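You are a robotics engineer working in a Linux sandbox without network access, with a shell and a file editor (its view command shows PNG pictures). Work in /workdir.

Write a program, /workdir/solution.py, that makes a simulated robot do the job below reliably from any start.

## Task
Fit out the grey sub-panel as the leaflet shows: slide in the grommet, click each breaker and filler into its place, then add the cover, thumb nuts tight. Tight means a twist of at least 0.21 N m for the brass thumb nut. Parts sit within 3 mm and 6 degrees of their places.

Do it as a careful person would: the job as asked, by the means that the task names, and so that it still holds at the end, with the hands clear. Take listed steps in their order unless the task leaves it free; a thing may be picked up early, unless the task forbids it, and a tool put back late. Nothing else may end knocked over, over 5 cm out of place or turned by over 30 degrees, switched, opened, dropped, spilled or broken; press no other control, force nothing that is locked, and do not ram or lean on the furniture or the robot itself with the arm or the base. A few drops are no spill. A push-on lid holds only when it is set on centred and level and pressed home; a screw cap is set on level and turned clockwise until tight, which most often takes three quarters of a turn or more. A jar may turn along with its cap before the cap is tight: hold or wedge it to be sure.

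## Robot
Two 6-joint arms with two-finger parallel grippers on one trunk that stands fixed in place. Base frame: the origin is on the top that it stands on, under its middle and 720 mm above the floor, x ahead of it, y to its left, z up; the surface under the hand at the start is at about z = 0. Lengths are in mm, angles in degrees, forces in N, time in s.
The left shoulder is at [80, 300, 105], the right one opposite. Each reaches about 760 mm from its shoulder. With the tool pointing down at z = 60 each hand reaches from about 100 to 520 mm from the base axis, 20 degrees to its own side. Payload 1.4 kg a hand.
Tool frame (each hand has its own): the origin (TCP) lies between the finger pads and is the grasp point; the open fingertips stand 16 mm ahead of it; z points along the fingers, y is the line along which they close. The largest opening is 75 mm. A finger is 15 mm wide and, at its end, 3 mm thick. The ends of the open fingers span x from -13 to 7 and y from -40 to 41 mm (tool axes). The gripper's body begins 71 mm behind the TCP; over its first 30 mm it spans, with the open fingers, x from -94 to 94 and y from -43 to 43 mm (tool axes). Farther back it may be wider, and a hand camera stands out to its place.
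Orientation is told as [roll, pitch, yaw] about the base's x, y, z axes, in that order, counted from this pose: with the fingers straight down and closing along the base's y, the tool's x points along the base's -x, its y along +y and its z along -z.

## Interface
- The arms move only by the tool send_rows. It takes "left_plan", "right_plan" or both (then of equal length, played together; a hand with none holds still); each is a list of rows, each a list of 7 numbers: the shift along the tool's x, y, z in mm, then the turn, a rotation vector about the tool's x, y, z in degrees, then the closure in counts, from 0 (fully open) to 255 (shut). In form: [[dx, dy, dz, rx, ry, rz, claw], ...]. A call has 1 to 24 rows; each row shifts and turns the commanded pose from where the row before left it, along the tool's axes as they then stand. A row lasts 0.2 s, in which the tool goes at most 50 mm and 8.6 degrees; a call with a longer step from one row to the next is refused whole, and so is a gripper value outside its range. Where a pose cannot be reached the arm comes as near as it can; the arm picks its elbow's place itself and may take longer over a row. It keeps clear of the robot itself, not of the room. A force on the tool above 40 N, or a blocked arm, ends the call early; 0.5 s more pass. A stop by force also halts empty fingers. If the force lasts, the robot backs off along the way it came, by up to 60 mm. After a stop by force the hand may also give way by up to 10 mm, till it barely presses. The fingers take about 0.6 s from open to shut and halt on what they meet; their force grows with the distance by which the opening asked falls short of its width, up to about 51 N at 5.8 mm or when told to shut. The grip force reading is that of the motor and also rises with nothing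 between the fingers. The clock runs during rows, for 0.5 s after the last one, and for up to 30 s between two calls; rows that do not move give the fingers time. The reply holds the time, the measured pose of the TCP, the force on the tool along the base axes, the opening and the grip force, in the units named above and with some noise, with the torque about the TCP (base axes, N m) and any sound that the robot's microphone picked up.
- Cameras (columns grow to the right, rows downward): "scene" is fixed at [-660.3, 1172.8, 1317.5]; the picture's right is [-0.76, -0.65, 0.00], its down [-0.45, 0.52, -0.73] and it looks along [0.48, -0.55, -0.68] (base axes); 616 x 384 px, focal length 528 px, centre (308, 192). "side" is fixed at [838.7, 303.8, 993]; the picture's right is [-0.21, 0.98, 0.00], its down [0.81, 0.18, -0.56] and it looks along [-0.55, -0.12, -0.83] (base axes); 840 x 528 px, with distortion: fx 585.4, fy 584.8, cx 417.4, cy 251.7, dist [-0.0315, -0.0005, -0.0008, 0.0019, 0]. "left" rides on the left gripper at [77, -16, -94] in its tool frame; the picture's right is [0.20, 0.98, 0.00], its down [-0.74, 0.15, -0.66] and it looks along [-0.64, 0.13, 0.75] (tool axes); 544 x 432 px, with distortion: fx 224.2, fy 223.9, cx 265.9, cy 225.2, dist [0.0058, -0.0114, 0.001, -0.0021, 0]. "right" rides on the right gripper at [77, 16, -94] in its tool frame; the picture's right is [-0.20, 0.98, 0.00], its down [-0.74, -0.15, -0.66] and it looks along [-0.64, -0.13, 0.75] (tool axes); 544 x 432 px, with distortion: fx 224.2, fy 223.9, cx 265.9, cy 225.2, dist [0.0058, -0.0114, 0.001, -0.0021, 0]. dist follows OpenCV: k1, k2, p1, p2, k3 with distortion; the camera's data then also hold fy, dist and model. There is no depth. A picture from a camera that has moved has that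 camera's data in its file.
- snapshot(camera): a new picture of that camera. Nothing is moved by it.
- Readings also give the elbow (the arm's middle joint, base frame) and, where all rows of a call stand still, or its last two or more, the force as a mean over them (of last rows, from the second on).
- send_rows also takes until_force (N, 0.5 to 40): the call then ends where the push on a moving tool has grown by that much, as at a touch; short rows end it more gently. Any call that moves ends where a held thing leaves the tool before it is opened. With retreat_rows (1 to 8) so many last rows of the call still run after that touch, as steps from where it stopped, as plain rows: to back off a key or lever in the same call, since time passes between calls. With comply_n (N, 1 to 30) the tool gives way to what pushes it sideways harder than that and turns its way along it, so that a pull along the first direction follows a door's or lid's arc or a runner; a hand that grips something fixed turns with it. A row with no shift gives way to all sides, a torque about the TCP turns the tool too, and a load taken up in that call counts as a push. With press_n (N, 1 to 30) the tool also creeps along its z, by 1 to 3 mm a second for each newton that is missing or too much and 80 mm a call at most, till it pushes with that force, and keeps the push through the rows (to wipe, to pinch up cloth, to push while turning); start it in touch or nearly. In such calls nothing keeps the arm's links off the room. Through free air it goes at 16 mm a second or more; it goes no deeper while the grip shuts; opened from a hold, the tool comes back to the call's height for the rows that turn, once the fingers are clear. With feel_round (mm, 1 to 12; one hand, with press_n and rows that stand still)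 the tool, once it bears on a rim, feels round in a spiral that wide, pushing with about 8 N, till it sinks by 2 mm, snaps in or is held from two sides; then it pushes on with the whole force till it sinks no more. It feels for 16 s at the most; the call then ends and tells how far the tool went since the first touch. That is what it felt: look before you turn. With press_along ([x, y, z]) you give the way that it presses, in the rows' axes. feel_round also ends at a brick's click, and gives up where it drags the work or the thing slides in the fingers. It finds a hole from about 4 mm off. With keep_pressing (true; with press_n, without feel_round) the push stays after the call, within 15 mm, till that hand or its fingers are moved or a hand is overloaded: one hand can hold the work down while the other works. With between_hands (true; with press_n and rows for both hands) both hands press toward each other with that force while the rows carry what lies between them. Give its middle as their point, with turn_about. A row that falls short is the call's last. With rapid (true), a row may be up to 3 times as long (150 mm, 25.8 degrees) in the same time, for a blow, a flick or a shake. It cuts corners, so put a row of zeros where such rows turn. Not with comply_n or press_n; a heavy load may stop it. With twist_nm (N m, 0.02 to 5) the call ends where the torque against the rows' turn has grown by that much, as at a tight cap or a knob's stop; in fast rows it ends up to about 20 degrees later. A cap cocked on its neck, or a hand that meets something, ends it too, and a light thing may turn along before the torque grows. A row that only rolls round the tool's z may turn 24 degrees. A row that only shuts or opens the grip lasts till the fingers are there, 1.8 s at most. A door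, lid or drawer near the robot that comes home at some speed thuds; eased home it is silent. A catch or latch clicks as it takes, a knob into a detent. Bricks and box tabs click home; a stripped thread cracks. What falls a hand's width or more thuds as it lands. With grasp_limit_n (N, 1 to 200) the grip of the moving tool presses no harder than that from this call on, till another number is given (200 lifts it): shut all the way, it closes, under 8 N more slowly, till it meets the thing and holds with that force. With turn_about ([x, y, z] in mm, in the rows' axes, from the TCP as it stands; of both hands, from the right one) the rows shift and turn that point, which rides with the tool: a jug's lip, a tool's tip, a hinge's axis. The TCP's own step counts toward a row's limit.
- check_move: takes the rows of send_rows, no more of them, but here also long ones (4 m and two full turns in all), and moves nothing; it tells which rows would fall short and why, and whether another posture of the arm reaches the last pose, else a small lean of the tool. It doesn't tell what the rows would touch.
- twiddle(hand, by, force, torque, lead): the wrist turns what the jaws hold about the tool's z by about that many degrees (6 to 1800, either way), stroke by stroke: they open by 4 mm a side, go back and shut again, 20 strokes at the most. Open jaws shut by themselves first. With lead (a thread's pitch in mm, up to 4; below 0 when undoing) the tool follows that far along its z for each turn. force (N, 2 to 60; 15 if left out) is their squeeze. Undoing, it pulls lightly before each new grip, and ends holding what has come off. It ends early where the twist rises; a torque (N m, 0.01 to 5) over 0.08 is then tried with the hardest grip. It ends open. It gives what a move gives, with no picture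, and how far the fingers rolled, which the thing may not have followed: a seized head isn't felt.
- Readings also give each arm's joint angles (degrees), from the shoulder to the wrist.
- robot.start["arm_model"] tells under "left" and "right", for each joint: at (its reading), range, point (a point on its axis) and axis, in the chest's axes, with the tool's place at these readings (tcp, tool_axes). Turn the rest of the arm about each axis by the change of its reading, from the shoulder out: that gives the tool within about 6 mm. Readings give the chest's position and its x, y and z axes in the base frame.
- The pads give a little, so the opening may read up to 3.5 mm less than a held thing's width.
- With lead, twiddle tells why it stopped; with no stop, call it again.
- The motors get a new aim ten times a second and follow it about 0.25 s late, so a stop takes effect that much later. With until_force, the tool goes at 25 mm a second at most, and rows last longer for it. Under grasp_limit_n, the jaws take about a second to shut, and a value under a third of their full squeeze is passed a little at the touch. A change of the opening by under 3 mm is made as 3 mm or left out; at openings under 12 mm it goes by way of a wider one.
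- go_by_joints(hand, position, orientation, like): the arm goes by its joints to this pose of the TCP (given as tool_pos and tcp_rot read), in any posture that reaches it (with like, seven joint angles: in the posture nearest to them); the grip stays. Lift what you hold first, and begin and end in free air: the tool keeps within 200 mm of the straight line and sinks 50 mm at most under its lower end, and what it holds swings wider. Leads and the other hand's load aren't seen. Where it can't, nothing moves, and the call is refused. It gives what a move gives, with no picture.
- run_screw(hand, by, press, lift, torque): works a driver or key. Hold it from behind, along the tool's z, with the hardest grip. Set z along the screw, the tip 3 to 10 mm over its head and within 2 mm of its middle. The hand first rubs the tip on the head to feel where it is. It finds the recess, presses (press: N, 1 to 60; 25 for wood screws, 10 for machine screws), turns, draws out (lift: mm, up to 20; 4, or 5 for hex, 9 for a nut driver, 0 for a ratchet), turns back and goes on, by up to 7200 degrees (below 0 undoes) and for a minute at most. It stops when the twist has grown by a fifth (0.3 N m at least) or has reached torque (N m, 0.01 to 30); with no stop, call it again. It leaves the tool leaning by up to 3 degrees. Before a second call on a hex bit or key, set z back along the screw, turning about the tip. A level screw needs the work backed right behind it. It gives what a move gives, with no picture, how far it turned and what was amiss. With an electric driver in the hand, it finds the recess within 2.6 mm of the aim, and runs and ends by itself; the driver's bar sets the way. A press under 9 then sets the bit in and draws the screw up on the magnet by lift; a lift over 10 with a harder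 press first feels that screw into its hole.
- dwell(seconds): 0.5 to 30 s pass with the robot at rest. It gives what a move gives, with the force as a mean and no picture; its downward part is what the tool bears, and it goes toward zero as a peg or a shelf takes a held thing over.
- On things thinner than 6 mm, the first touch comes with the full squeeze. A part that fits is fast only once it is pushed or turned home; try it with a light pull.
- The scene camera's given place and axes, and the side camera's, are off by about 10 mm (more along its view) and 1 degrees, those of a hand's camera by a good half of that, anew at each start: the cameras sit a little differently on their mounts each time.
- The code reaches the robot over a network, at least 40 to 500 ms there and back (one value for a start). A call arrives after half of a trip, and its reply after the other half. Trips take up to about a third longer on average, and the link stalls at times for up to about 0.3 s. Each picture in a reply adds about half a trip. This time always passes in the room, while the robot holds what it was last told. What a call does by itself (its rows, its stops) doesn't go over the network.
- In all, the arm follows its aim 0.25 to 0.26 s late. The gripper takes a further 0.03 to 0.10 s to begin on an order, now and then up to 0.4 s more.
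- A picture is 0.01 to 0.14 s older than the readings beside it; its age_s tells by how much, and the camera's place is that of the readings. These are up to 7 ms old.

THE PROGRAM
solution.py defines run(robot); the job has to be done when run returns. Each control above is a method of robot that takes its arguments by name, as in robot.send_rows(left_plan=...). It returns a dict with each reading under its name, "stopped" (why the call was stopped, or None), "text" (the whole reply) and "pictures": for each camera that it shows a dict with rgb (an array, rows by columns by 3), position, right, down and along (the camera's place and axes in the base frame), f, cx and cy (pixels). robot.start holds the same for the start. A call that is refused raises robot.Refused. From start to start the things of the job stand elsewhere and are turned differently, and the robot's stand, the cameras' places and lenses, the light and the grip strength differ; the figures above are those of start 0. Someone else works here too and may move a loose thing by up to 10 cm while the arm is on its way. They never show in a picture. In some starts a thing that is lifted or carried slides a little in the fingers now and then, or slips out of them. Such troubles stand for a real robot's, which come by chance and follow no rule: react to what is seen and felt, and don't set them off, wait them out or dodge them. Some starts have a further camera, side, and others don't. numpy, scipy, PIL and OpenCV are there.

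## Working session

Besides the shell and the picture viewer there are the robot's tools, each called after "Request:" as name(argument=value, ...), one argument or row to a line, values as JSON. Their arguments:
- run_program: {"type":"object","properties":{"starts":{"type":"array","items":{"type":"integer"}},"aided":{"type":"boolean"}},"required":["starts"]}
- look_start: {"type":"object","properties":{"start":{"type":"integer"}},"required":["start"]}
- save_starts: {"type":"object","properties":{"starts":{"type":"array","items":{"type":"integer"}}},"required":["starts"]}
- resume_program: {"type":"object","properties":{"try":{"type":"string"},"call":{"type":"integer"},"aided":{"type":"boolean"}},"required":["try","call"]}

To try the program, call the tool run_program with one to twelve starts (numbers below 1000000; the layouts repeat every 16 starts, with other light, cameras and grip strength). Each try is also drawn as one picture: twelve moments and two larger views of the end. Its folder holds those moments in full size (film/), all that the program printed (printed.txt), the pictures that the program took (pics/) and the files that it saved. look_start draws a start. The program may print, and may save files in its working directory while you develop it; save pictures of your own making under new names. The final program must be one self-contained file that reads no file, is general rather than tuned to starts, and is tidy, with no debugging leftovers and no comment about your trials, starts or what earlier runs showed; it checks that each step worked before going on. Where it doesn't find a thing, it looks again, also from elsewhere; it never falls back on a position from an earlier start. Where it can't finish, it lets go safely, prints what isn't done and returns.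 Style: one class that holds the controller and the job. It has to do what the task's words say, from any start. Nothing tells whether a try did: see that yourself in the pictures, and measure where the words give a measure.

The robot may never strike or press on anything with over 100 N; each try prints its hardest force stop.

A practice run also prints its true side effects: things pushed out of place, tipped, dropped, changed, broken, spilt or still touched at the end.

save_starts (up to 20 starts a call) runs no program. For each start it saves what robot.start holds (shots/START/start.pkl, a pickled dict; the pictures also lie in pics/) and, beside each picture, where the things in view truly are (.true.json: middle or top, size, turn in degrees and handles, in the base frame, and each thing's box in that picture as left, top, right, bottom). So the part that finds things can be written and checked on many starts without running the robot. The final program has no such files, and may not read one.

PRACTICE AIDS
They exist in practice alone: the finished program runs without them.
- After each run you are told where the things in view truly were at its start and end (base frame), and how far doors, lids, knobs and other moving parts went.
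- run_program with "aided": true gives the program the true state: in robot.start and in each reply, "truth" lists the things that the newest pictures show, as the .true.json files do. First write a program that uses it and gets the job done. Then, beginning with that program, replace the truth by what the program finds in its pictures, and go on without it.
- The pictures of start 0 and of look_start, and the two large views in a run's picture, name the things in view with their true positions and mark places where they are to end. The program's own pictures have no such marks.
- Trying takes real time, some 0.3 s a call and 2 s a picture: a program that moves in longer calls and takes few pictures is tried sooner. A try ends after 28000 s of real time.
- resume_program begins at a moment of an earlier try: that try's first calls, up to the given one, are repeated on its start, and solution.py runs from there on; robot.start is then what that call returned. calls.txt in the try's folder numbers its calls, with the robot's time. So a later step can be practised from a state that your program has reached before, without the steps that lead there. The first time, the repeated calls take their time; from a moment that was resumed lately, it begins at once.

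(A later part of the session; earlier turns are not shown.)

```bash
cd /workdir && cat src/d_filter.py src/e_look.py
```

```text
class PanelFitter:
    """The controller and the job."""

    def __init__(self, robot):
        self.robot = robot
        self.random = np.random.default_rng(0)
        self.things = []
        self.entered = 0
        self.panel = None
        self.working = None
        self.done = 0
        self.clicked = False
        self.losses = []
        self.covariance = np.diag(np.r_[TRUNK_ERRORS, ARM_ERRORS, ARM_ERRORS] ** 2)
        self.trunk_errors = np.zeros(3)
        self.arms = [Record(name=name, side=side, states=3 + np.arange(len(ARM_ERRORS)) + i * len(ARM_ERRORS),
                            errors=np.zeros(len(ARM_ERRORS)), joints=None, claw=0, load=None, spheres=arm_spheres(side),
                            lens=robot.start["pictures"][name], grey=np.zeros(3), finger_looks=0, panel_looks=0)
                     for i, (name, side) in enumerate((("right", -1), ("left", 1)))]
        self.read(robot.start)
        for arm in self.arms:
            arm.given_mount = inverse(chain(arm.side, arm.joints)[6]) @ camera_pose(arm.lens)

    # What is known of the arms and the things: one Kalman filter.

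    def read(self, reply):
        """Take in a reply's readings. Joints that have moved have new play."""
        self.clicked |= "snap" in reply.get("text", "")
        for arm in self.arms:
            roll, pitch, yaw = reply[arm.name + "_tcp_rot"]
            tool = shift(*reply[arm.name + "_tool_pos"]) @ turn(Z, yaw) @ turn(Y, pitch) @ turn(X, roll) @ DOWN
            joints = solve_joints(arm.side, tool)
            if arm.joints is not None:
                kept, play = np.exp(-norm(joints - arm.joints) / 25 - np.abs(joints - arm.joints) / 10), arm.states[PLAY]
                arm.errors[PLAY] *= kept
                self.covariance[play] *= kept[:, None]
                self.covariance[:, play] *= kept
                self.covariance[play, play] += ARM_ERRORS[PLAY] ** 2 * (1 - kept**2)
            arm.joints, arm.width = joints, reply[arm.name + "_grip_width"]
            arm.force, arm.moment = np.array(reply[arm.name + "_contact_force"]), np.array(reply[arm.name + "_moment"])
            if arm.load:
                arm.load.pose = self.tool(arm) @ arm.load.grip

    def trunk(self):
        height, roll, pitch = self.trunk_errors
        return shift(z=height) @ turn(X, roll) @ turn(Y, pitch)

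    def links(self, arm, joints=None):
        """Where the arm's links and its tool truly are at these readings, by default the present ones."""
        joints = arm.joints if joints is None else joints
        bias = (error_terms(arm.side, joints) * arm.errors[JOINT_ERRORS].reshape(4, 6)).sum(-2)
        links = self.trunk() @ chain(arm.side, joints + bias)
        links[..., 6, :, :] = links[..., 6, :, :] @ shift(*arm.errors[HAND_ERROR])
        return links

    def joints_for(self, arm, tool):
        """The readings at which the tool truly has these poses."""
        true = solve_joints(arm.side, inverse(self.trunk()) @ tool @ shift(*-arm.errors[HAND_ERROR]))
        return true - (error_terms(arm.side, true - arm.errors[:6]) * arm.errors[JOINT_ERRORS].reshape(4, 6)).sum(-2)

    def tool(self, arm):
        return self.links(arm)[6]

    @staticmethod
    def mount(arm):
        return nudge(arm.given_mount, arm.errors[MOUNT_ERROR])

    def add(self, arm, kind, pose, doubt):
        """Enter a thing that rests where the arm has seen or left it; its x, y and yaw join the filter."""
        taken = {thing.states[0] for thing in self.things}
        states = np.arange(3) + next(i for i in itertools.count(self.arms[-1].states[-1] + 1, 3) if i not in taken)
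        self.entered += 1
        thing = Record(number=self.entered, kind=kind, shape=SHAPES[kind], pose=pose, states=states, sightings=0, misses=0,
                       seen_from=np.zeros(3), votes=np.zeros(len(MATERIALS)), failures=[], stray=False)
        self.covariance = np.pad(self.covariance, (0, max(0, states[-1] + 1 - len(self.covariance))))
        self.covariance[states] = self.covariance[:, states] = 0
        self.covariance[states, states] = np.square(doubt)
        ties = np.eye(len(self.covariance))
        ties[states] = 2 * ties[states] - self.sensitivity(arm, thing, pose)[[0, 1, 5]]
        self.covariance = ties @ self.covariance @ ties.T
        self.things.append(thing)
        return thing

    def forget(self, thing):
        self.things = [other for other in self.things if other is not thing]

    def doubt(self, thing):
        """A thing may have moved: it has to be found anew, beginning where it was."""
        thing.misses, thing.stray = thing.misses + 1, False
        if not any(kind == thing.kind and norm(point - thing.pose[:3, 3]) < 60 for kind, point in self.losses):
            self.losses.append((thing.kind, thing.pose[:3, 3]))

    def sensitivity(self, arm, thing, pose):
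        """How the thing's pose, as the arm's camera sees it, changes with each state."""
        links, slopes = self.links(arm), np.zeros((6, len(self.covariance)))
        axes = np.r_[links[range(6), :3, JOINT_AXES], links[6, :3, :3].T, np.eye(3)[:2]]
        pivots = np.r_[links[:6, :3, 3], np.tile((links[6] @ self.mount(arm))[:3, 3], (3, 1)), np.zeros((2, 3))]
        turns = -np.c_[np.radians(np.cross(axes, pose[:3, 3] - pivots)), axes].T
        shifts = np.r_[-links[6, :3, :3], np.zeros((3, 3))]
        slopes[:, arm.states[MOUNT_ERROR]] = np.c_[shifts, turns[:, 6:9]]
        if thing:
            slopes[:, arm.states[JOINT_ERRORS]] = np.tile(turns[:, :6], 4) * error_terms(arm.side, arm.joints).ravel()
            slopes[:, arm.states[HAND_ERROR]] = shifts
            slopes[Z, 0], slopes[:, 1:3] = -1, turns[:, 9:]
            slopes[[0, 1, 5], thing.states] = 1
        return slopes

    def absorb(self, view, thing, fit, floor):
        """Correct the filter by the fit of a thing, or with none of the fingers; floor is a fit's own error."""
        arm, before = view.arm, view.camera
        softening = np.linalg.inv(np.eye(6) + fit.information @ np.diag(np.repeat(floor, 3) ** 2))
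        information, evidence = softening @ fit.information, softening @ fit.evidence
        change = np.zeros(len(self.covariance))
        for _ in range(3):
            moved = view.camera @ inverse(before)
            axes, seen = np.kron(np.eye(2), moved[:3, :3]), moved @ fit.pose
            slopes = axes.T @ self.sensitivity(arm, thing, seen)
            miss = axes.T @ twist_between(thing.pose if thing else self.tool(arm), seen) + slopes @ change
            reach = self.covariance @ slopes.T
            gain = reach @ np.linalg.inv(np.eye(6) + information @ slopes @ reach)
            step = gain @ (information @ miss + evidence) - change
            change += step
            self.trunk_errors += step[:3]
            for other in self.arms:
                other.errors += step[other.states]
            for other in self.things:
                x, y, yaw = step[other.states]
                other.pose = nudge(other.pose, (x, y, 0, 0, 0, yaw))
            view.camera = self.tool(arm) @ self.mount(arm)
        if arm.load:
            arm.load.pose = self.tool(arm) @ arm.load.grip
        self.covariance -= gain @ information @ reach.T
        self.covariance = (self.covariance + self.covariance.T) / 2

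    # Looking.

    def view_of(self, arm, picture):
        """A hand camera's picture, white-balanced on the grey fingers, which also tell how it is mounted."""
        rgb = picture["rgb"].astype(np.float32) / 255
        mask = hand_mask(picture, arm.side, arm.width, self.mount(arm))
        arm.grey += np.median(rgb[cv2.erode(1 - mask, np.ones((31, 31))) > 0], 0) + 0.01
        rgb *= arm.grey.mean() / arm.grey
        view = Record(arm=arm, lens=picture, rgb=rgb, colour=rgb @ OPPONENTS.T, clear=np.ones_like(mask),
                      camera=self.tool(arm) @ self.mount(arm), others=[self.body(other) for other in self.arms if other is not arm])
        view.brightness = table_brightness(view.colour)
        if arm.finger_looks < 4 and arm.width > OPEN_WIDTH - 1:
            self.fit_fingers(view)
        view.clear = hand_mask(picture, arm.side, arm.width, self.mount(arm))
        return view

    def fit_fingers(self, view):
        arm, rows = view.arm, []
        for corners in finger_outline(arm.side, arm.width):
            for start, end in zip(corners, corners[1:]):
                count = max(2, int(norm(end - start) / 2.5))
                rows += [(*(start + (end - start) * (i + 0.5) / count), *(start - end) / norm(end - start), 0.6, 0.8, 0)
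                         for i in range(count)]
        edges, tool = np.array(rows), self.tool(arm)
        slopes = self.sensitivity(arm, None, tool)
        spread = slopes @ self.covariance @ slopes.T
        start = tool if arm.finger_looks else rough_align(view, edges, tool, 2 * spread, (5, 3, 2), self.random)
        fit = align(view, edges, start, tool, spread, (4, 3, 2, 2))
        if fit.share > 0.55:
            self.absorb(view, None, fit, (0.3, 0.1))
            arm.finger_looks += 1
        return fit

    def body(self, arm, margin=0):
        """An arm's links and hand as boxes, for the other arm to avoid and for pictures to leave out."""
        links = self.links(arm)
        boxes = [("other", about(42), about(42), (0, 300), links[1]), ("other", (0, 290), about(42), (10, 105), links[2]),
                 ("other", about(48), about(48), (-120, 0), links[3]),
                 ("other", (-94, 107), about(60), (-166, -70), links[6]), ("other", (-65, 7), about(60), (-70, 16), links[6])]
        form = shape(boxes)
        form.half += margin
        return Record(kind="arm", shape=form, pose=np.eye(4))

    def surroundings(self):
        """The walls, and what lies beyond this work place."""
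        middle = self.panel.pose[Y, 3] if self.panel else -280
        wall, end = middle + WALL_BESIDE_PANEL, middle - WALL_BESIDE_PANEL - 30
        boxes = [("other", (720, 900), about(2000), (0, 900)), ("other", (-200, 900), (wall, wall + 200), (0, 900)),
                 ("other", (-2000, -70), about(2000), (-1, 0)), ("other", about(2000), (end - 2000, end), (-1, 0))]
        return [FIXTURES] + [Record(shape=shape([box]), pose=np.eye(4)) for box in boxes]

    def scenery(self, view, skip=None):
        """All that may show in a picture."""
        return [thing for thing in self.things + [view.arm.load] if thing and thing is not skip] + view.others

    def neighbours(self, view, thing, pose):
        """What may show in front of a thing or behind it."""
        eye = view.camera[:3, 3]
        line = carry(pose, thing.shape.middle[None])[0] - eye
        others = [FIXTURES]
        for other in self.scenery(view, thing):
            offset = carry(other.pose, other.shape.middle[None])[0] - eye
            aside = norm(np.cross(offset, line)) / norm(line)
            if aside < other.shape.radius + 1.5 * thing.shape.radius * max(1, norm(offset) / norm(line)):
                others.append(other)
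        return others

    def fit(self, view, thing, start, expected, spread, reach=7):
        """Fit a thing's edges to a picture."""
        fit, others = Record(pose=start), self.neighbours(view, thing, start)
        for reaches in ((reach, 0.6 * reach + 1, 3), (3, 2, 2)):
            edges = seen_edges(view, thing, fit.pose, others)
            if len(edges) < 12:
                return None
            fit = align(view, edges, fit.pose, expected, spread, reaches)
        away = twist_between(expected, fit.pose)
        fit.surprise = away @ np.linalg.solve(spread, away)
        return fit

    def colours_of(self, view, thing, pose):
        """The share of the thing that has the right colours at this pose, and how like each material its cap is."""
        patch = chart(view, pixels_over(view, carry(pose, thing.shape.corners), 700), self.neighbours(view, thing, pose))
        depth, material, _ = cast(view.camera[:3, 3], patch.rays, gather([Record(shape=thing.shape, pose=pose)]))
        shows = depth < patch.depth
        cap = shows & (material == NUMBER.get(thing.kind))
        match = (patch.likeness[shows, material[shows]].sum() + 1) / (shows.sum() + 2)
        return match, patch.likeness[cap].sum(0) / (cap.sum() + 30)

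    def spread_of(self, view, thing):
        slopes = self.sensitivity(view.arm, thing, thing.pose)
        return slopes @ self.covariance @ slopes.T + np.diag(np.repeat(np.maximum(standards(thing).floor, (1, 0.4)) / 2, 3) ** 2)

    def track(self, view, thing):
        """Measure a known thing anew. True: it is there. False: it should show but doesn't. None: can't tell."""
        middle = carry(thing.pose, thing.shape.middle[None])
        distance = norm(middle[0] - view.camera[:3, 3])
        showing = sample(view.clear, pixels_of(view, carry(thing.pose, thing.shape.footprint))).mean()
        needs = standards(thing)
        if thing.stray or showing < needs.showing or distance > SIGHT + thing.shape.radius:
            return None
        spread = self.spread_of(view, thing)
        doubt = np.sqrt(np.trace(spread[:3, :3])) + np.radians(np.sqrt(np.trace(spread[3:, 3:]))) * thing.shape.radius / 2
        doubt *= view.lens["f"] / distance
        for rough in (False, True) if doubt < 5 or not thing.sightings else (True, True):
            start = thing.pose
            if rough:
                edges = seen_edges(view, thing, start, [])
                if len(edges) < 20:
                    return None
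                start = rough_align(view, edges, start, 4 * spread, (5, 3.5, 2.5, 2), self.random)
            fit = self.fit(view, thing, start, thing.pose, spread)
            if not fit or len(fit.edges) < (100 if thing is self.panel else 30):
                return None
            match, cap = self.colours_of(view, thing, fit.pose)
            coloured = match > (0.35 if thing.sightings > 1 and fit.share > 0.62 else 0.55)
            if fit.share > needs.share and fit.support > needs.support and coloured and fit.surprise < 30:
                self.absorb(view, thing, fit, needs.floor)
                self.count_sighting(view, thing, fit, cap)
                return True
        return False

    @staticmethod
    def count_sighting(view, thing, fit, cap):
        """A sighting counts if it is from a new place and fixes the thing both ways. All of them decide a cap's colour."""
        thing.misses = 0
        if fit.hold > (1 if thing.shape.radius < 100 else 3) and norm(view.camera[:3, 3] - thing.seen_from) > 40:
            thing.sightings, thing.seen_from = thing.sightings + 1, view.camera[:3, 3]
        thing.votes += cap
        if thing.kind in POLES:
            alike = [colour for colour in POLES if POLES[colour] == POLES[thing.kind]]
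            thing.kind = max(alike, key=lambda colour: thing.votes[NUMBER[colour]] + 0.1 * (colour == thing.kind))
            thing.shape = SHAPES[thing.kind]

    def missing(self):
        """The kinds of which fewer are known for sure than there have to be."""
        known = [thing.kind for thing in self.things if thing.sightings > 1 and not thing.misses]
        known += [arm.load.kind for arm in self.arms if arm.load] + INVENTORY[:self.done]
        return [kind for kind in TUMBLES if known.count(kind) < INVENTORY.count(kind)]

    def guesses(self, view, seed, scenery):
        """What could rest where a pixel looks, and how much of the picture each guess explains."""
        for kind, tumbles in TUMBLES.items():
            form = SHAPES[kind]
            spot = on_level(view, seed[None], min(form.middle[Z], 25))[0]
            reach = min(1.6 * form.radius + 10, form.radius + 50) * view.lens["f"] / norm(spot - view.camera[:3, 3])
            window = np.clip([seed - reach, seed + reach], 0, view.clear.shape[::-1])
            patch = chart(view, np.transpose(grid(*np.linspace(*window, 22).T)), scenery)
            telling = patch.likeness[:, NUMBER.get(kind, form.material[0])] - patch.explained
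            if (telling > 0.5).sum() > (2 if form.radius < 100 else 25):
                for tumble, usual in tumbles:
                    pose, gain = best_rest(view, patch, form, resting(kind, tumble), spot[:2], self.random)
                    rays = rays_of(view, seed + 3.0 * np.array([(0, 0), (0, 1), (0, -1), (1, 0), (-1, 0)]))
                    if np.isfinite(cast(view.camera[:3, 3], rays, gather([Record(shape=form, pose=pose)]))[0]).any():
                        yield Record(gain=gain * np.ptp(window, axis=0).prod(), usual=usual, kind=kind, shape=form, pose=pose)

    def shortlist(self, view, guesses):
        """The two best guesses, by their colours, their edges and how usual they are."""
        most = max([guess.gain for guess in guesses], default=0)
        guesses = [guess for guess in guesses if guess.gain > 0.8 * most]
        for guess in guesses:
            fit = len(guesses) > 1 and self.fit(view, guess, guess.pose, guess.pose, np.diag(np.square([4, 4, 1, 1, 1, 7])))
            guess.merit = guess.gain / most + (fit.share if fit else 0) + 0.15 * guess.usual
        return sorted(guesses, key=lambda guess: -guess.merit)[:2]

    def discover(self, view):
        """Enter what the picture shows and the map lacks, from the thickest unexplained patch on."""
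        height, width = view.clear.shape
        pixels = np.transpose(grid(np.arange(0, width, 4.0), np.arange(0, height, 4.0)))
        untried, changed = np.ones((height // 4, width // 4), np.uint8), True
        for _ in range(12):
            if changed:
                scenery = [thing for thing in self.scenery(view) if not getattr(thing, "misses", 0)] + self.surroundings()
                whole = chart(view, pixels, scenery)
                distance = norm(on_level(view, whole.pixels, 15) - view.camera[:3, 3])
                cells = tuple((whole.pixels // 4).astype(int).T[::-1])
                odd = np.zeros_like(untried)
                odd[cells] = (whole.explained < 0.35) & (distance < SIGHT + 40)
            thickness = (cv2.distanceTransform(odd, cv2.DIST_L2, 3) * untried)[cells] - 0.5
            thickness *= np.where(thickness > 1, 4 * distance / view.lens["f"], 0)
            if thickness.max() < 5 or not self.missing():
                return
            seed = whole.pixels[thickness.argmax()]
            radius = (1.5 * thickness.max() + 12) * view.lens["f"] / distance[thickness.argmax()] / 4
            cv2.circle(untried, tuple(map(int, seed // 4)), int(radius), 0, -1)
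            guesses = self.shortlist(view, list(self.guesses(view, seed, scenery)))
            changed = any(self.admit(view, guess.kind, guess.pose) for guess in guesses)

    def admit(self, view, kind, pose):
        """Try a guess; if it holds, it takes the place of what it contradicts."""
        if kind not in self.missing():
            return False
        doubted = [thing for thing in self.things if thing.misses]
        self.things = [thing for thing in self.things if not thing.misses]
        slack = 3 + SHAPES[kind].radius / 20
        thing = self.add(view.arm, kind, pose, (slack, slack, 7 if SHAPES[kind].radius < 100 else 3))
        found = self.track(view, thing) and thing.sightings > 0
        self.things += doubted
        for other in [other for other in self.things if found and other is not thing]:
            if room_around(carry(thing.pose, thing.shape.footprint), 0, [other]).min() < -5:
                if other is not self.panel and (other.misses or other.sightings < 2):
                    self.forget(other)
                else:
                    found = False
        if found:
            alike = [other for other in self.things if other.kind == kind]
            if len(alike) > INVENTORY[self.done:].count(kind):
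                self.forget(max(alike, key=lambda other: (other.misses, -other.sightings)))
        else:
            self.forget(thing)
        return found

    def bar_guesses(self, view):
        """Poses of the panel, from patches that could be its copper bus bar."""
        redness = np.minimum(view.colour[..., 1], view.colour[..., 1] - 2 * view.colour[..., 2])
        warm = (redness > 0.045) & (view.colour[..., 0] > 0.3) & (view.clear > 0)
        _, labels, stats, _ = cv2.connectedComponentsWithStats(cv2.erode(warm.astype(np.uint8), np.ones((3, 3))))
        for label in np.flatnonzero((stats[:, 4] > 120) & (stats[:, 4] < 9000)):
            spots = on_level(view, np.argwhere(labels == label)[:, ::-1], 16)[:, :2]
            centre, sides, angle = cv2.minAreaRect(spots.astype(np.float32))
            if 8 < min(sides) < 26 and 60 < max(sides) < 210:
                yaw = (angle + 90 * (sides[0] > sides[1]) + 90) % 180 - 90
                for slide in {0, *np.round(np.array([-1, 1]) * max(0, 78 - max(sides) / 2) / 15) * 15}:
                    yield shift(*centre) @ turn(Z, yaw) @ shift(y=slide)

    def seek_panel(self, view):
        """Find the panel without trusting the arm's readings."""
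        for guess in self.bar_guesses(view):
            panel = self.panel or self.add(view.arm, "panel", guess, (60, 60, 20))
            ray = (guess[:3, 3] - view.camera[:3, 3]) / norm(guess[:3, 3] - view.camera[:3, 3])
            loose = np.diag(np.square([3.0, 3, 3, 4, 4, 3]))
            loose[:3, :3] += 20**2 * np.outer(ray, ray) + 10**2 * np.outer(guess[:3, Y], guess[:3, Y])
            edges = seen_edges(view, panel, guess, [])
            if len(edges) > 300:
                start = rough_align(view, edges, guess, loose, (7, 5, 3.5, 2.5, 2), self.random)
                fit = self.fit(view, panel, start, panel.pose, self.spread_of(view, panel))
                if fit and fit.share > 0.53 and fit.agrees.sum() > 230 and fit.surprise < 30:
                    self.absorb(view, panel, fit, standards(panel).floor)
                    self.panel = panel
                    return True
            if not self.panel:
                self.forget(panel)
        return False
```

```bash
cd /workdir && cat src/f_move.py src/g_plan.py
```

```text
    # Moving.

    def obstacles(self, arm, skip=None):
        """All that the arm has to avoid. The leaflet is taken to be everywhere until it is found."""
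        others = [thing for thing in self.things if thing is not skip] + self.surroundings()[:3]
        if not any(thing.kind == "leaflet" and thing.sightings > 1 for thing in self.things):
            others.append(Record(shape=shape([("other", (0, 90), about(2000), (0, 320))]), pose=shift(500) @ turn(Y, 29)))
        return others + [self.body(other, 15) for other in self.arms if arm and other is not arm]

    def clearance(self, arm, joints, width, obstacles, load=None, floor=0):
        """How far the arm keeps from everything at each of these readings; load is points in the tool's frame."""
        links, spheres = self.links(arm, joints), arm.spheres
        points = np.concatenate([carry(links[:, link], spheres[spheres[:, 0] == link, 1:4]) for link in (1, 2, 3, 6)], 1)
        points += (spheres[:, 5] * np.reshape(width, (-1, 1)) / 2)[..., None] * links[:, 6, None, :3, Y]
        beside_upper_arm = carry(inverse(links[:, 1]), points[:, spheres[:, 0] == 6])
        beside_upper_arm[..., Z] -= np.clip(beside_upper_arm[..., Z], 0, 264)
        own = (norm(beside_upper_arm) - 42 - spheres[spheres[:, 0] == 6, 4]).min(1)
        radii = spheres[:, 4]
        if load is not None:
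            points = np.concatenate([points, carry(links[:, 6], load)], 1)
            radii = np.pad(radii, (0, load.shape[-2]))
        return np.minimum(own, np.minimum(points[..., Z] - radii - floor, room_around(points, radii, obstacles)).min(1))

    def slack(self, arm, joints):
        """How many degrees the nearest joint is from its limit, as read or truly; -1 out of reach."""
        margins = np.minimum(joints - JOINT_LOW + np.minimum(arm.errors[:6], 0), JOINT_HIGH - joints - np.maximum(arm.errors[:6], 0))
        return np.nan_to_num(margins.min(-1), nan=-1)

    def allowed(self, arm, tool):
        """Whether the robot lets the tool go to a pose, back from it and up; it keeps a margin of its own from its feet."""
        stations = self.eased(arm, np.array([tool, tool @ shift(z=-BACK_OFF), shift(z=LIFT) @ tool]))[0]
        for joints in stations[self.clearance(arm, stations, OPEN_WIDTH, [FIXTURES], floor=-np.inf) < 25]:
            row = twist_between(np.eye(4), inverse(chain(arm.side, arm.joints)[6]) @ chain(arm.side, joints)[6])
            if "no clear posture" in self.robot.check_move(**{arm.name + "_plan": [[*map(float, row), arm.claw]]})["text"]:
                return False
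        return True

    def eased(self, arm, tools):
        """Readings for these tool poses, leant outward as little as brings them within reach, and that lean."""
        outward = tools[..., :2, 3] - (60, arm.side * SHOULDER_Y)
        bearing = shift(*np.moveaxis(tools[..., :3, 3], -1, 0)) @ turn(Z, np.degrees(np.arctan2(outward[..., Y], outward[..., X])))
        joints, leans = np.full(tools.shape[:-2] + (6,), np.nan), np.zeros(tools.shape[:-2])
        for lean in (24, 16, 10, 6, 3, 0):
            trial = self.joints_for(arm, bearing @ turn(Y, -lean) @ inverse(bearing) @ tools)
            good = self.slack(arm, trial) > 0.5
            joints[good], leans[good] = trial[good], lean
        return joints, leans

    def send(self, arm, rows, **options):
        """Send rows of shift and turn, with the arm's present claw; the last reply."""
        for first in range(0, len(rows), 24):
            plan = [[*map(float, row), arm.claw] for row in rows[first:first + 24]]
            reply = self.robot.send_rows(**{arm.name + "_plan": plan}, **options)
            self.read(reply)
            self.check_load(arm)
            if reply["stopped"]:
                break
        return reply

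    def follow(self, arm, way, pace, **options):
        """Go through these readings, from the present ones, at a share of the top speed."""
        tools = [chain(arm.side, arm.joints)[6:]]
        for start, end in zip([arm.joints] + way, way):
            coarse = chain(arm.side, np.linspace(start, end, 9))[:, 6]
            steps = twist_between(coarse[:-1], coarse[1:])
            count = int(8 * max(norm(steps[:, :3]).max() / 46, norm(steps[:, 3:]).max() / 8) / pace) + 1
            tools.append(chain(arm.side, np.linspace(start, end, count + 1)[1:])[:, 6])
        tools = np.concatenate(tools)
        rows = twist_between(np.eye(4), inverse(tools[:-1]) @ tools[1:])
        return self.send(arm, np.r_[rows, np.zeros((1, 6))], **options)

    def route(self, arm, goal, width, blind):
        """Readings by way of which the arm gets clear to the goal; blind, it keeps above whatever may lie on the table."""
        obstacles, span = self.obstacles(arm) + [CLUTTER] * blind, goal - arm.joints
        load = carry(arm.load.grip, arm.load.shape.hull) if arm.load else None
        ends = self.clearance(arm, np.array([arm.joints, goal]), width, obstacles, load)
        for scale in (0, 4, 8, 12, 16, 22, 30, 30, 40, 40, 50, 50):
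            detours = self.random.normal(size=(12 if scale else 1, 2, 6)) * 0.4 + self.random.normal(size=(12 if scale else 1, 1, 6))
            detours = scale * (detours * (0.4, 0.7, 0.7, 0.6, 0.5, 0.5) - (0, 0.7, 0.4, 0, 0, 0))
            vias = np.clip(arm.joints + np.outer((0.1, 0.9), span) + detours, JOINT_LOW + 5, JOINT_HIGH - 5) if scale else [[]]
            for via in vias:
                way = [arm.joints, *via, goal]
                path = np.concatenate([np.linspace(a, b, int(np.abs(b - a).max() / 2.5) + 3) for a, b in zip(way, way[1:])])
                gone = np.r_[0, np.cumsum(norm(np.diff(chain(arm.side, path)[:, 6, :3, 3], axis=0)))]
                wanted = np.minimum(ends[0] - 1.5 + 0.15 * gone, ends[1] - 1.5 + 0.15 * (gone[-1] - gone)).clip(None, self.berth(arm))
                if all((self.clearance(arm, path[part], width, obstacles, load) > wanted[part]).all()
                       for part in (slice(2, None, 5), slice(None))):
                    return way[1:]
        raise RuntimeError(f"no clear way for the {arm.name} arm")

    @staticmethod
    def berth(arm):
        """The distance to keep from things on the way."""
        return 16 if arm.panel_looks > 3 else 35

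    def withdraw(self, arm, blind=False):
        """Get a hand out of a tight spot, by short steps, till its load is clear or its empty fingers could open and shut."""
        load = carry(arm.load.grip, arm.load.shape.hull) if arm.load else None
        obstacles, widths = self.obstacles(arm), [arm.width] if arm.load else [0, 25, 50, OPEN_WIDTH]
        for step in range(6):
            here, tool = np.tile(arm.joints, (len(widths), 1)), self.tool(arm)
            if self.clearance(arm, here, widths, obstacles + [CLUTTER] * blind, load).min() > 6:
                return
            ways = np.array([(0, 0, 1), -tool[:3, Z]])
            ways = np.r_[ways, ways.mean(0) + 0.4 * self.random.normal(size=(30, 3))]
            ends = shift(*25 * ways.T / norm(ways)) @ tool
            joints = self.eased(arm, ends)[0]
            good = np.flatnonzero(np.isfinite(joints).all(1))
            if len(good):
                path = np.linspace(arm.joints, joints[good], 5)[1:].reshape(-1, 6)
                rooms = self.clearance(arm, path, arm.width, obstacles, load).reshape(4, -1).min(0)
                feet = self.clearance(arm, joints[good], OPEN_WIDTH, [FIXTURES], floor=-np.inf)
                merits = rooms.clip(None, 4) + feet.clip(None, 25) / 6 + 2 * ways[good, Z] / norm(ways[good]) + (good < 2)
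                self.glide(arm, ends[good[(merits + step / 2 * self.random.random(len(good))).argmax()]], until_force=25)

    def travel(self, arm, goal, width=None, blind=False):
        """Go through free air to these readings, with empty fingers set to a width."""
        self.withdraw(arm)
        if width is not None and width < arm.width - 5:
            self.set_fingers(arm, width)
        arm.claw = arm.claw if width is None else claw_for(width)
        for pace in (0.9, 0.5, 0.3):
            reply = self.follow(arm, self.route(arm, goal, max(arm.width, width or 0), blind), pace)
            if not reply["stopped"] and np.abs(arm.joints - goal).max() < 8:
                return
        raise RuntimeError(f"the {arm.name} arm is held up")

    def glide(self, arm, tool, pace=0.3, **options):
        """Go straight to a true pose of the tool, leaning only where it is out of reach."""
        start = self.tool(arm)
        twist = twist_between(start, tool)
        shares = np.linspace(0, 1, int(norm(twist[:3]) / 20) + 2)[1:]
        way = self.eased(arm, nudge(start, np.outer(shares, twist)))[0]
        if np.isnan(way).any():
            raise RuntimeError(f"the {arm.name} arm cannot reach")
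        return self.follow(arm, list(way), pace, **options)

    def settle(self, arm, tool, tolerance, tries=4):
        """Correct what the soft joints leave of a short move; how far off the tool stays."""
        for tries_left in range(tries, -1, -1):
            miss = twist_between(self.tool(arm), tool)
            if norm(miss[:3]) + 0.5 * norm(miss[3:]) < tolerance or not tries_left:
                return norm(miss[:3])
            if self.glide(arm, tool)["stopped"] or norm(arm.force) > 18:
                raise RuntimeError(f"the {arm.name} hand has met something")

    def move_by(self, arm, steps, **options):
        """Send rows that shift and turn the tool along the base's axes."""
        return self.send(arm, steps @ np.kron(np.eye(2), self.tool(arm)[:3, :3]), **options)

    def relax(self, arm):
        """Give way to what pushes and turns the tool, till it barely presses."""
        for _ in range(4):
            if norm(arm.force) > 3.5 or norm(arm.moment) > 0.2:
                self.move_by(arm, np.array([[*np.clip(1.5 * arm.force, -15, 15), *np.clip(4 * arm.moment, -2, 2)], np.zeros(6)]))

    def set_fingers(self, arm, width):
        arm.claw = claw_for(width)
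        self.send(arm, np.zeros((3, 6)))

    def park(self, arm):
        """Fold the arm away to its own side."""
        postures = np.array([(arm.side * swing, -20, 18, -12, 0, 0) for swing in (95, 75, 55, 35, 15, 0, -20)], float)
        room = self.clearance(arm, postures, OPEN_WIDTH, self.obstacles(arm))
        posture = postures[room.clip(None, 24).round().argmax()]
        if np.abs(posture - arm.joints).max() > 4:
            self.travel(arm, posture, OPEN_WIDTH, blind=True)

    def engage(self, arm):
        """Make room for the arm that is to work."""
        self.working = arm
        for other in self.arms:
            if other is not arm:
                self.park(other)

    # Planning which hand takes a thing how, and where it is set down on the way.

    def station_costs(self, arm, thing, pose, holds, lift, level):
        """The cost of taking or leaving the thing at a pose by each of the grasps; inf where that can't be done.

        The thing comes or goes by a lift, of which the first part is level."""
        grips = np.array([hold.tool for hold in holds])
        tools, openings = pose @ grips, np.array([hold.opening for hold in holds])
        obstacles = self.obstacles(None, thing)
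        exact = self.joints_for(arm, np.stack([tools, shift(z=level) @ tools]))
        eased, leans = self.eased(arm, np.stack([tools @ shift(z=-BACK_OFF), shift(z=lift) @ tools]))
        slack = self.slack(arm, exact).min(0)
        good = (slack > 1) & np.isfinite(eased).all((0, 2)) & (leans[0] <= 16)
        costs = np.full(len(holds), np.inf)
        if good.any():
            touch, backed, lifted, openings = exact[0, good], eased[0, good], eased[1, good], openings[good]
            widths = np.array([hold.width for hold in holds])[good]
            empty = self.clearance(arm, np.r_[touch, (touch + backed) / 2, backed], np.tile(openings, 3), obstacles)
            shut = self.clearance(arm, np.r_[touch, lifted], np.tile(widths, 2), obstacles)
            room = np.r_[empty, shut].reshape(5, -1).min(0)
            tips = carry(tools[good], np.array([(-7, 0, 16), (6, 0, 16)]))[..., Z].min(1)
            crowding = np.where(room > tips - 1.5, 0.3, 1) * 8 / room.clip(0.1)
            load = carry(self.links(arm, lifted)[:, 6] @ inverse(grips[good]), thing.shape.hull)
            before = room_around(carry(pose, thing.shape.hull), 0, obstacles).min()
            free = room_around(load, 0, obstacles).min(1) > (2 if level else min(2, before - 2))
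            costs[good] = np.where((room > 1.5) & free, crowding + 3 / slack[good] + leans[:, good].sum(0) / 15, np.inf)
        return costs

    def spots(self, thing, count, spare):
        """Random poses in which the thing could be left on the open table; if need be, also in unusual ways or as it is."""
        tumbles = [tumble for tumble, usual in TUMBLES[thing.kind] if usual or spare] + [thing.pose] * spare
        rests = self.random.choice([resting(thing.kind, tumble) for tumble in tumbles], 4 * count)
        x, y, yaw = self.random.uniform((110, -450, 0), (480, 500, 360), (4 * count, 3)).T
        poses = shift(x, y + self.panel.pose[Y, 3]) @ turn(Z, yaw) @ rests
        outline = carry(poses, thing.shape.footprint)
        outline[..., Z] = 2
        clear = room_around(outline, 0, self.obstacles(None, thing)).min(1) > 24
        return poses[clear & (room_around(outline, 15, [self.panel]).min(1) > 30)][:count]

    def plan(self, thing, place, spare=False):
        """The first move of the cheapest chain that brings the thing to its place, or with none out of the way."""
        holds = GRASPS[thing.kind] + (spare_grasps(thing, self.random) if spare else [])
        poses = np.concatenate([[thing.pose, *self.goals(place)] if place else [thing.pose], self.spots(thing, 700, spare)])
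        middles, numbers = carry(poses, thing.shape.middle[None])[:, 0], np.arange(len(poses))
        is_goal = np.isin(numbers, (1, 2)) if place else norm(middles - middles[0]) > 150
        is_place = is_goal & bool(place)
        grips = np.array([hold.tool for hold in holds])
        costs = np.full((len(poses), len(self.arms), len(holds)), np.inf)
        possible = (poses[:, None, Z, :3] * grips[:, :3, Z]).sum(-1) < -0.65
        possible[is_place] &= [hold.fits for hold in holds]
        reach = np.where(is_place & (thing.kind == "nut"), 450, 670)
        for a, arm in enumerate(self.arms):
            p, h = np.nonzero(possible & (norm(middles[:, :2] - (60, arm.side * SHOULDER_Y)) < reach)[:, None])
            slack = self.slack(arm, self.joints_for(arm, poses[p] @ grips[h]))
            costs[p, a, h] = np.where(slack > 1, 1 + 3 / slack.clip(1), np.inf)
        extra = np.zeros_like(costs) + [hold.cost for hold in holds]
        extra[is_place] += [hold.tilt / 5 for hold in holds]
        extra[1:] += (norm(middles[1:] - middles[0]) + norm(middles[1:] - middles[1]) * bool(place))[:, None, None] / 400
        extra[1:] += 8 * askew(thing.kind, poses[1:])[:, None, None]
        for a, h in thing.failures:
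            extra[0, a, h:h + 1] += 4
        checked = np.zeros(len(poses), bool)
        for _ in range(120):
            total, steps = cheapest_chain((costs + extra).reshape(len(poses), -1), is_goal)
            if not np.isfinite(total):
                break
            unchecked = [p for p in [0] + [p for _, p in steps[::-1]] if not checked[p]]
            if not unchecked:
                (a, h), p = divmod(steps[0][0], len(holds)), steps[0][1]
                barred = [end for end in (0, p) if not self.allowed(self.arms[a], poses[end] @ grips[h])]
                if not barred:
                    return Record(thing=thing, arm=self.arms[a], hold=holds[h], choice=(a, h), pose=poses[p], last=is_place[p], cost=total)
                costs[barred, a, h] = np.inf
                continue
            p = unchecked[0]
            checked[p] = True
            for a, arm in enumerate(self.arms):
                left = np.flatnonzero(np.isfinite(costs[p, a]))
                if len(left):
                    heights = (place.lift, place.level) if is_place[p] else (LIFT, 0)
                    costs[p, a, left] = self.station_costs(arm, thing, poses[p], [holds[h] for h in left], *heights)
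        return None

    def plan_set_down(self, arm):
        """A spot at which the load can be left as it lies in the fingers."""
        thing = arm.load
        hold = Record(tool=inverse(thing.grip), width=thing.width, opening=min(thing.width + 16, OPEN_WIDTH))
        poses = self.spots(thing, 2000, True)
        tools = poses @ hold.tool
        good = (tools[:, Z, Z] < -0.5) & (self.slack(arm, self.joints_for(arm, tools)) > 4)
        ways = norm(tools[:, :3, 3] - self.tool(arm)[:3, 3]) + 300 * (1 - poses[:, Z, Z]) + 600 * askew(thing.kind, poses)
        for pose in poses[good][ways[good].argsort()[:80]]:
            cost = self.station_costs(arm, thing, shift(z=3) @ pose, [hold], LIFT, 0)[0]
            if np.isfinite(cost) and self.allowed(arm, pose @ hold.tool):
                return Record(arm=arm, hold=hold, pose=pose)
        raise RuntimeError(f"there is no spot to leave the {thing.kind}")

    def pushing_hand(self, arm, thing, way, length):
        """The clearest start and end of the shut hand for pushing a thing along a level way, and how clear they are."""
        obstacles, middle = self.obstacles(None, thing), carry(thing.pose, thing.shape.middle[None])[0]
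        back = middle - way * (200 - cast(middle - 200 * way, way[None], gather([thing]))[0][0])
        low, high = np.array([(-45, -45, -180, 7, 7), (45, 45, 180, 22, max(middle[Z], 10))])
        trials, best = self.random.uniform(low, high, (900, 5)), Record(room=-np.inf)
        for shrink in (0.08, 0.04, 0.02):
            roll, pitch, yaw, gap, height = trials.T
            starts = (shift(*(back[:2] - np.outer(gap, way[:2])).T, height) @ turn(X, roll) @ turn(Y, pitch) @ turn(Z, yaw)
                      @ DOWN @ shift(z=-16))
            ends = shift(*np.outer(way, length + gap - 5)) @ starts
            stations = [starts @ shift(z=-BACK_OFF), starts, (starts + ends) / 2, ends, ends @ shift(z=-BACK_OFF)]
            joints = self.joints_for(arm, np.stack(stations))
            good = np.flatnonzero(self.slack(arm, joints).min(0) > 2)[:100]
            if not len(good):
                break
            rooms = np.r_[self.clearance(arm, joints[:, good].reshape(-1, 6), 0, obstacles),
                          self.clearance(arm, joints[:2, good].reshape(-1, 6), 0, [thing])].reshape(7, -1).min(0)
            order = good[np.argsort(gap[good] / 10 + height[good] / 20 - rooms.clip(None, 6))[:6]]
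            best = Record(room=rooms[good == order[0]][0], arm=arm, start=starts[order[0]], end=ends[order[0]])
            nearby = self.random.choice(trials[order], 50) + self.random.normal(size=(50, 5)) * shrink * (high - low)
            trials = np.r_[trials[order], nearby.clip(low, high)]
        return best

    def plan_shove(self, thing):
        """A push with the shut fingertips that brings a thing to where it is easier to take."""
        obstacles, pushes, shoves = self.obstacles(None, thing), [], []
        holds = [hold for hold in GRASPS[thing.kind] if (thing.pose @ hold.tool)[Z, Z] < -0.65]
        before = room_around(carry(thing.pose, thing.shape.hull), 0, obstacles).min()
        for heading, length in zip(*grid(np.arange(0, 360, 15), (45, 75, 110))):
            way = (self.panel.pose @ turn(Z, heading))[:3, X]
            poses = shift(*np.outer(way, np.linspace(10, length, 6))) @ thing.pose
            room = room_around(carry(poses, thing.shape.hull), 0, obstacles).min()
            if room > min(2, before - 2) and poses[-1, X, 3] > 50:
                chances = sum(np.isfinite(self.station_costs(arm, thing, poses[-1], holds, LIFT, 0)).sum() for arm in self.arms)
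                merit = np.log(chances + 0.1) + min(room, 10) / 5 - length / 60 + self.random.random()
                pushes += [(merit, way, length, poses[-1])] * int(chances > 0)
        for merit, way, length, pose in sorted(pushes, key=lambda push: -push[0])[:24]:
            shove = max((self.pushing_hand(arm, thing, way, length) for arm in self.arms), key=lambda hand: hand.room)
            shove.thing, shove.pose = thing, pose
            if shove.room > 4:
                return shove
            shoves += [shove] * int(shove.room > 0)
        return max(shoves, key=lambda shove: shove.room, default=None)
```

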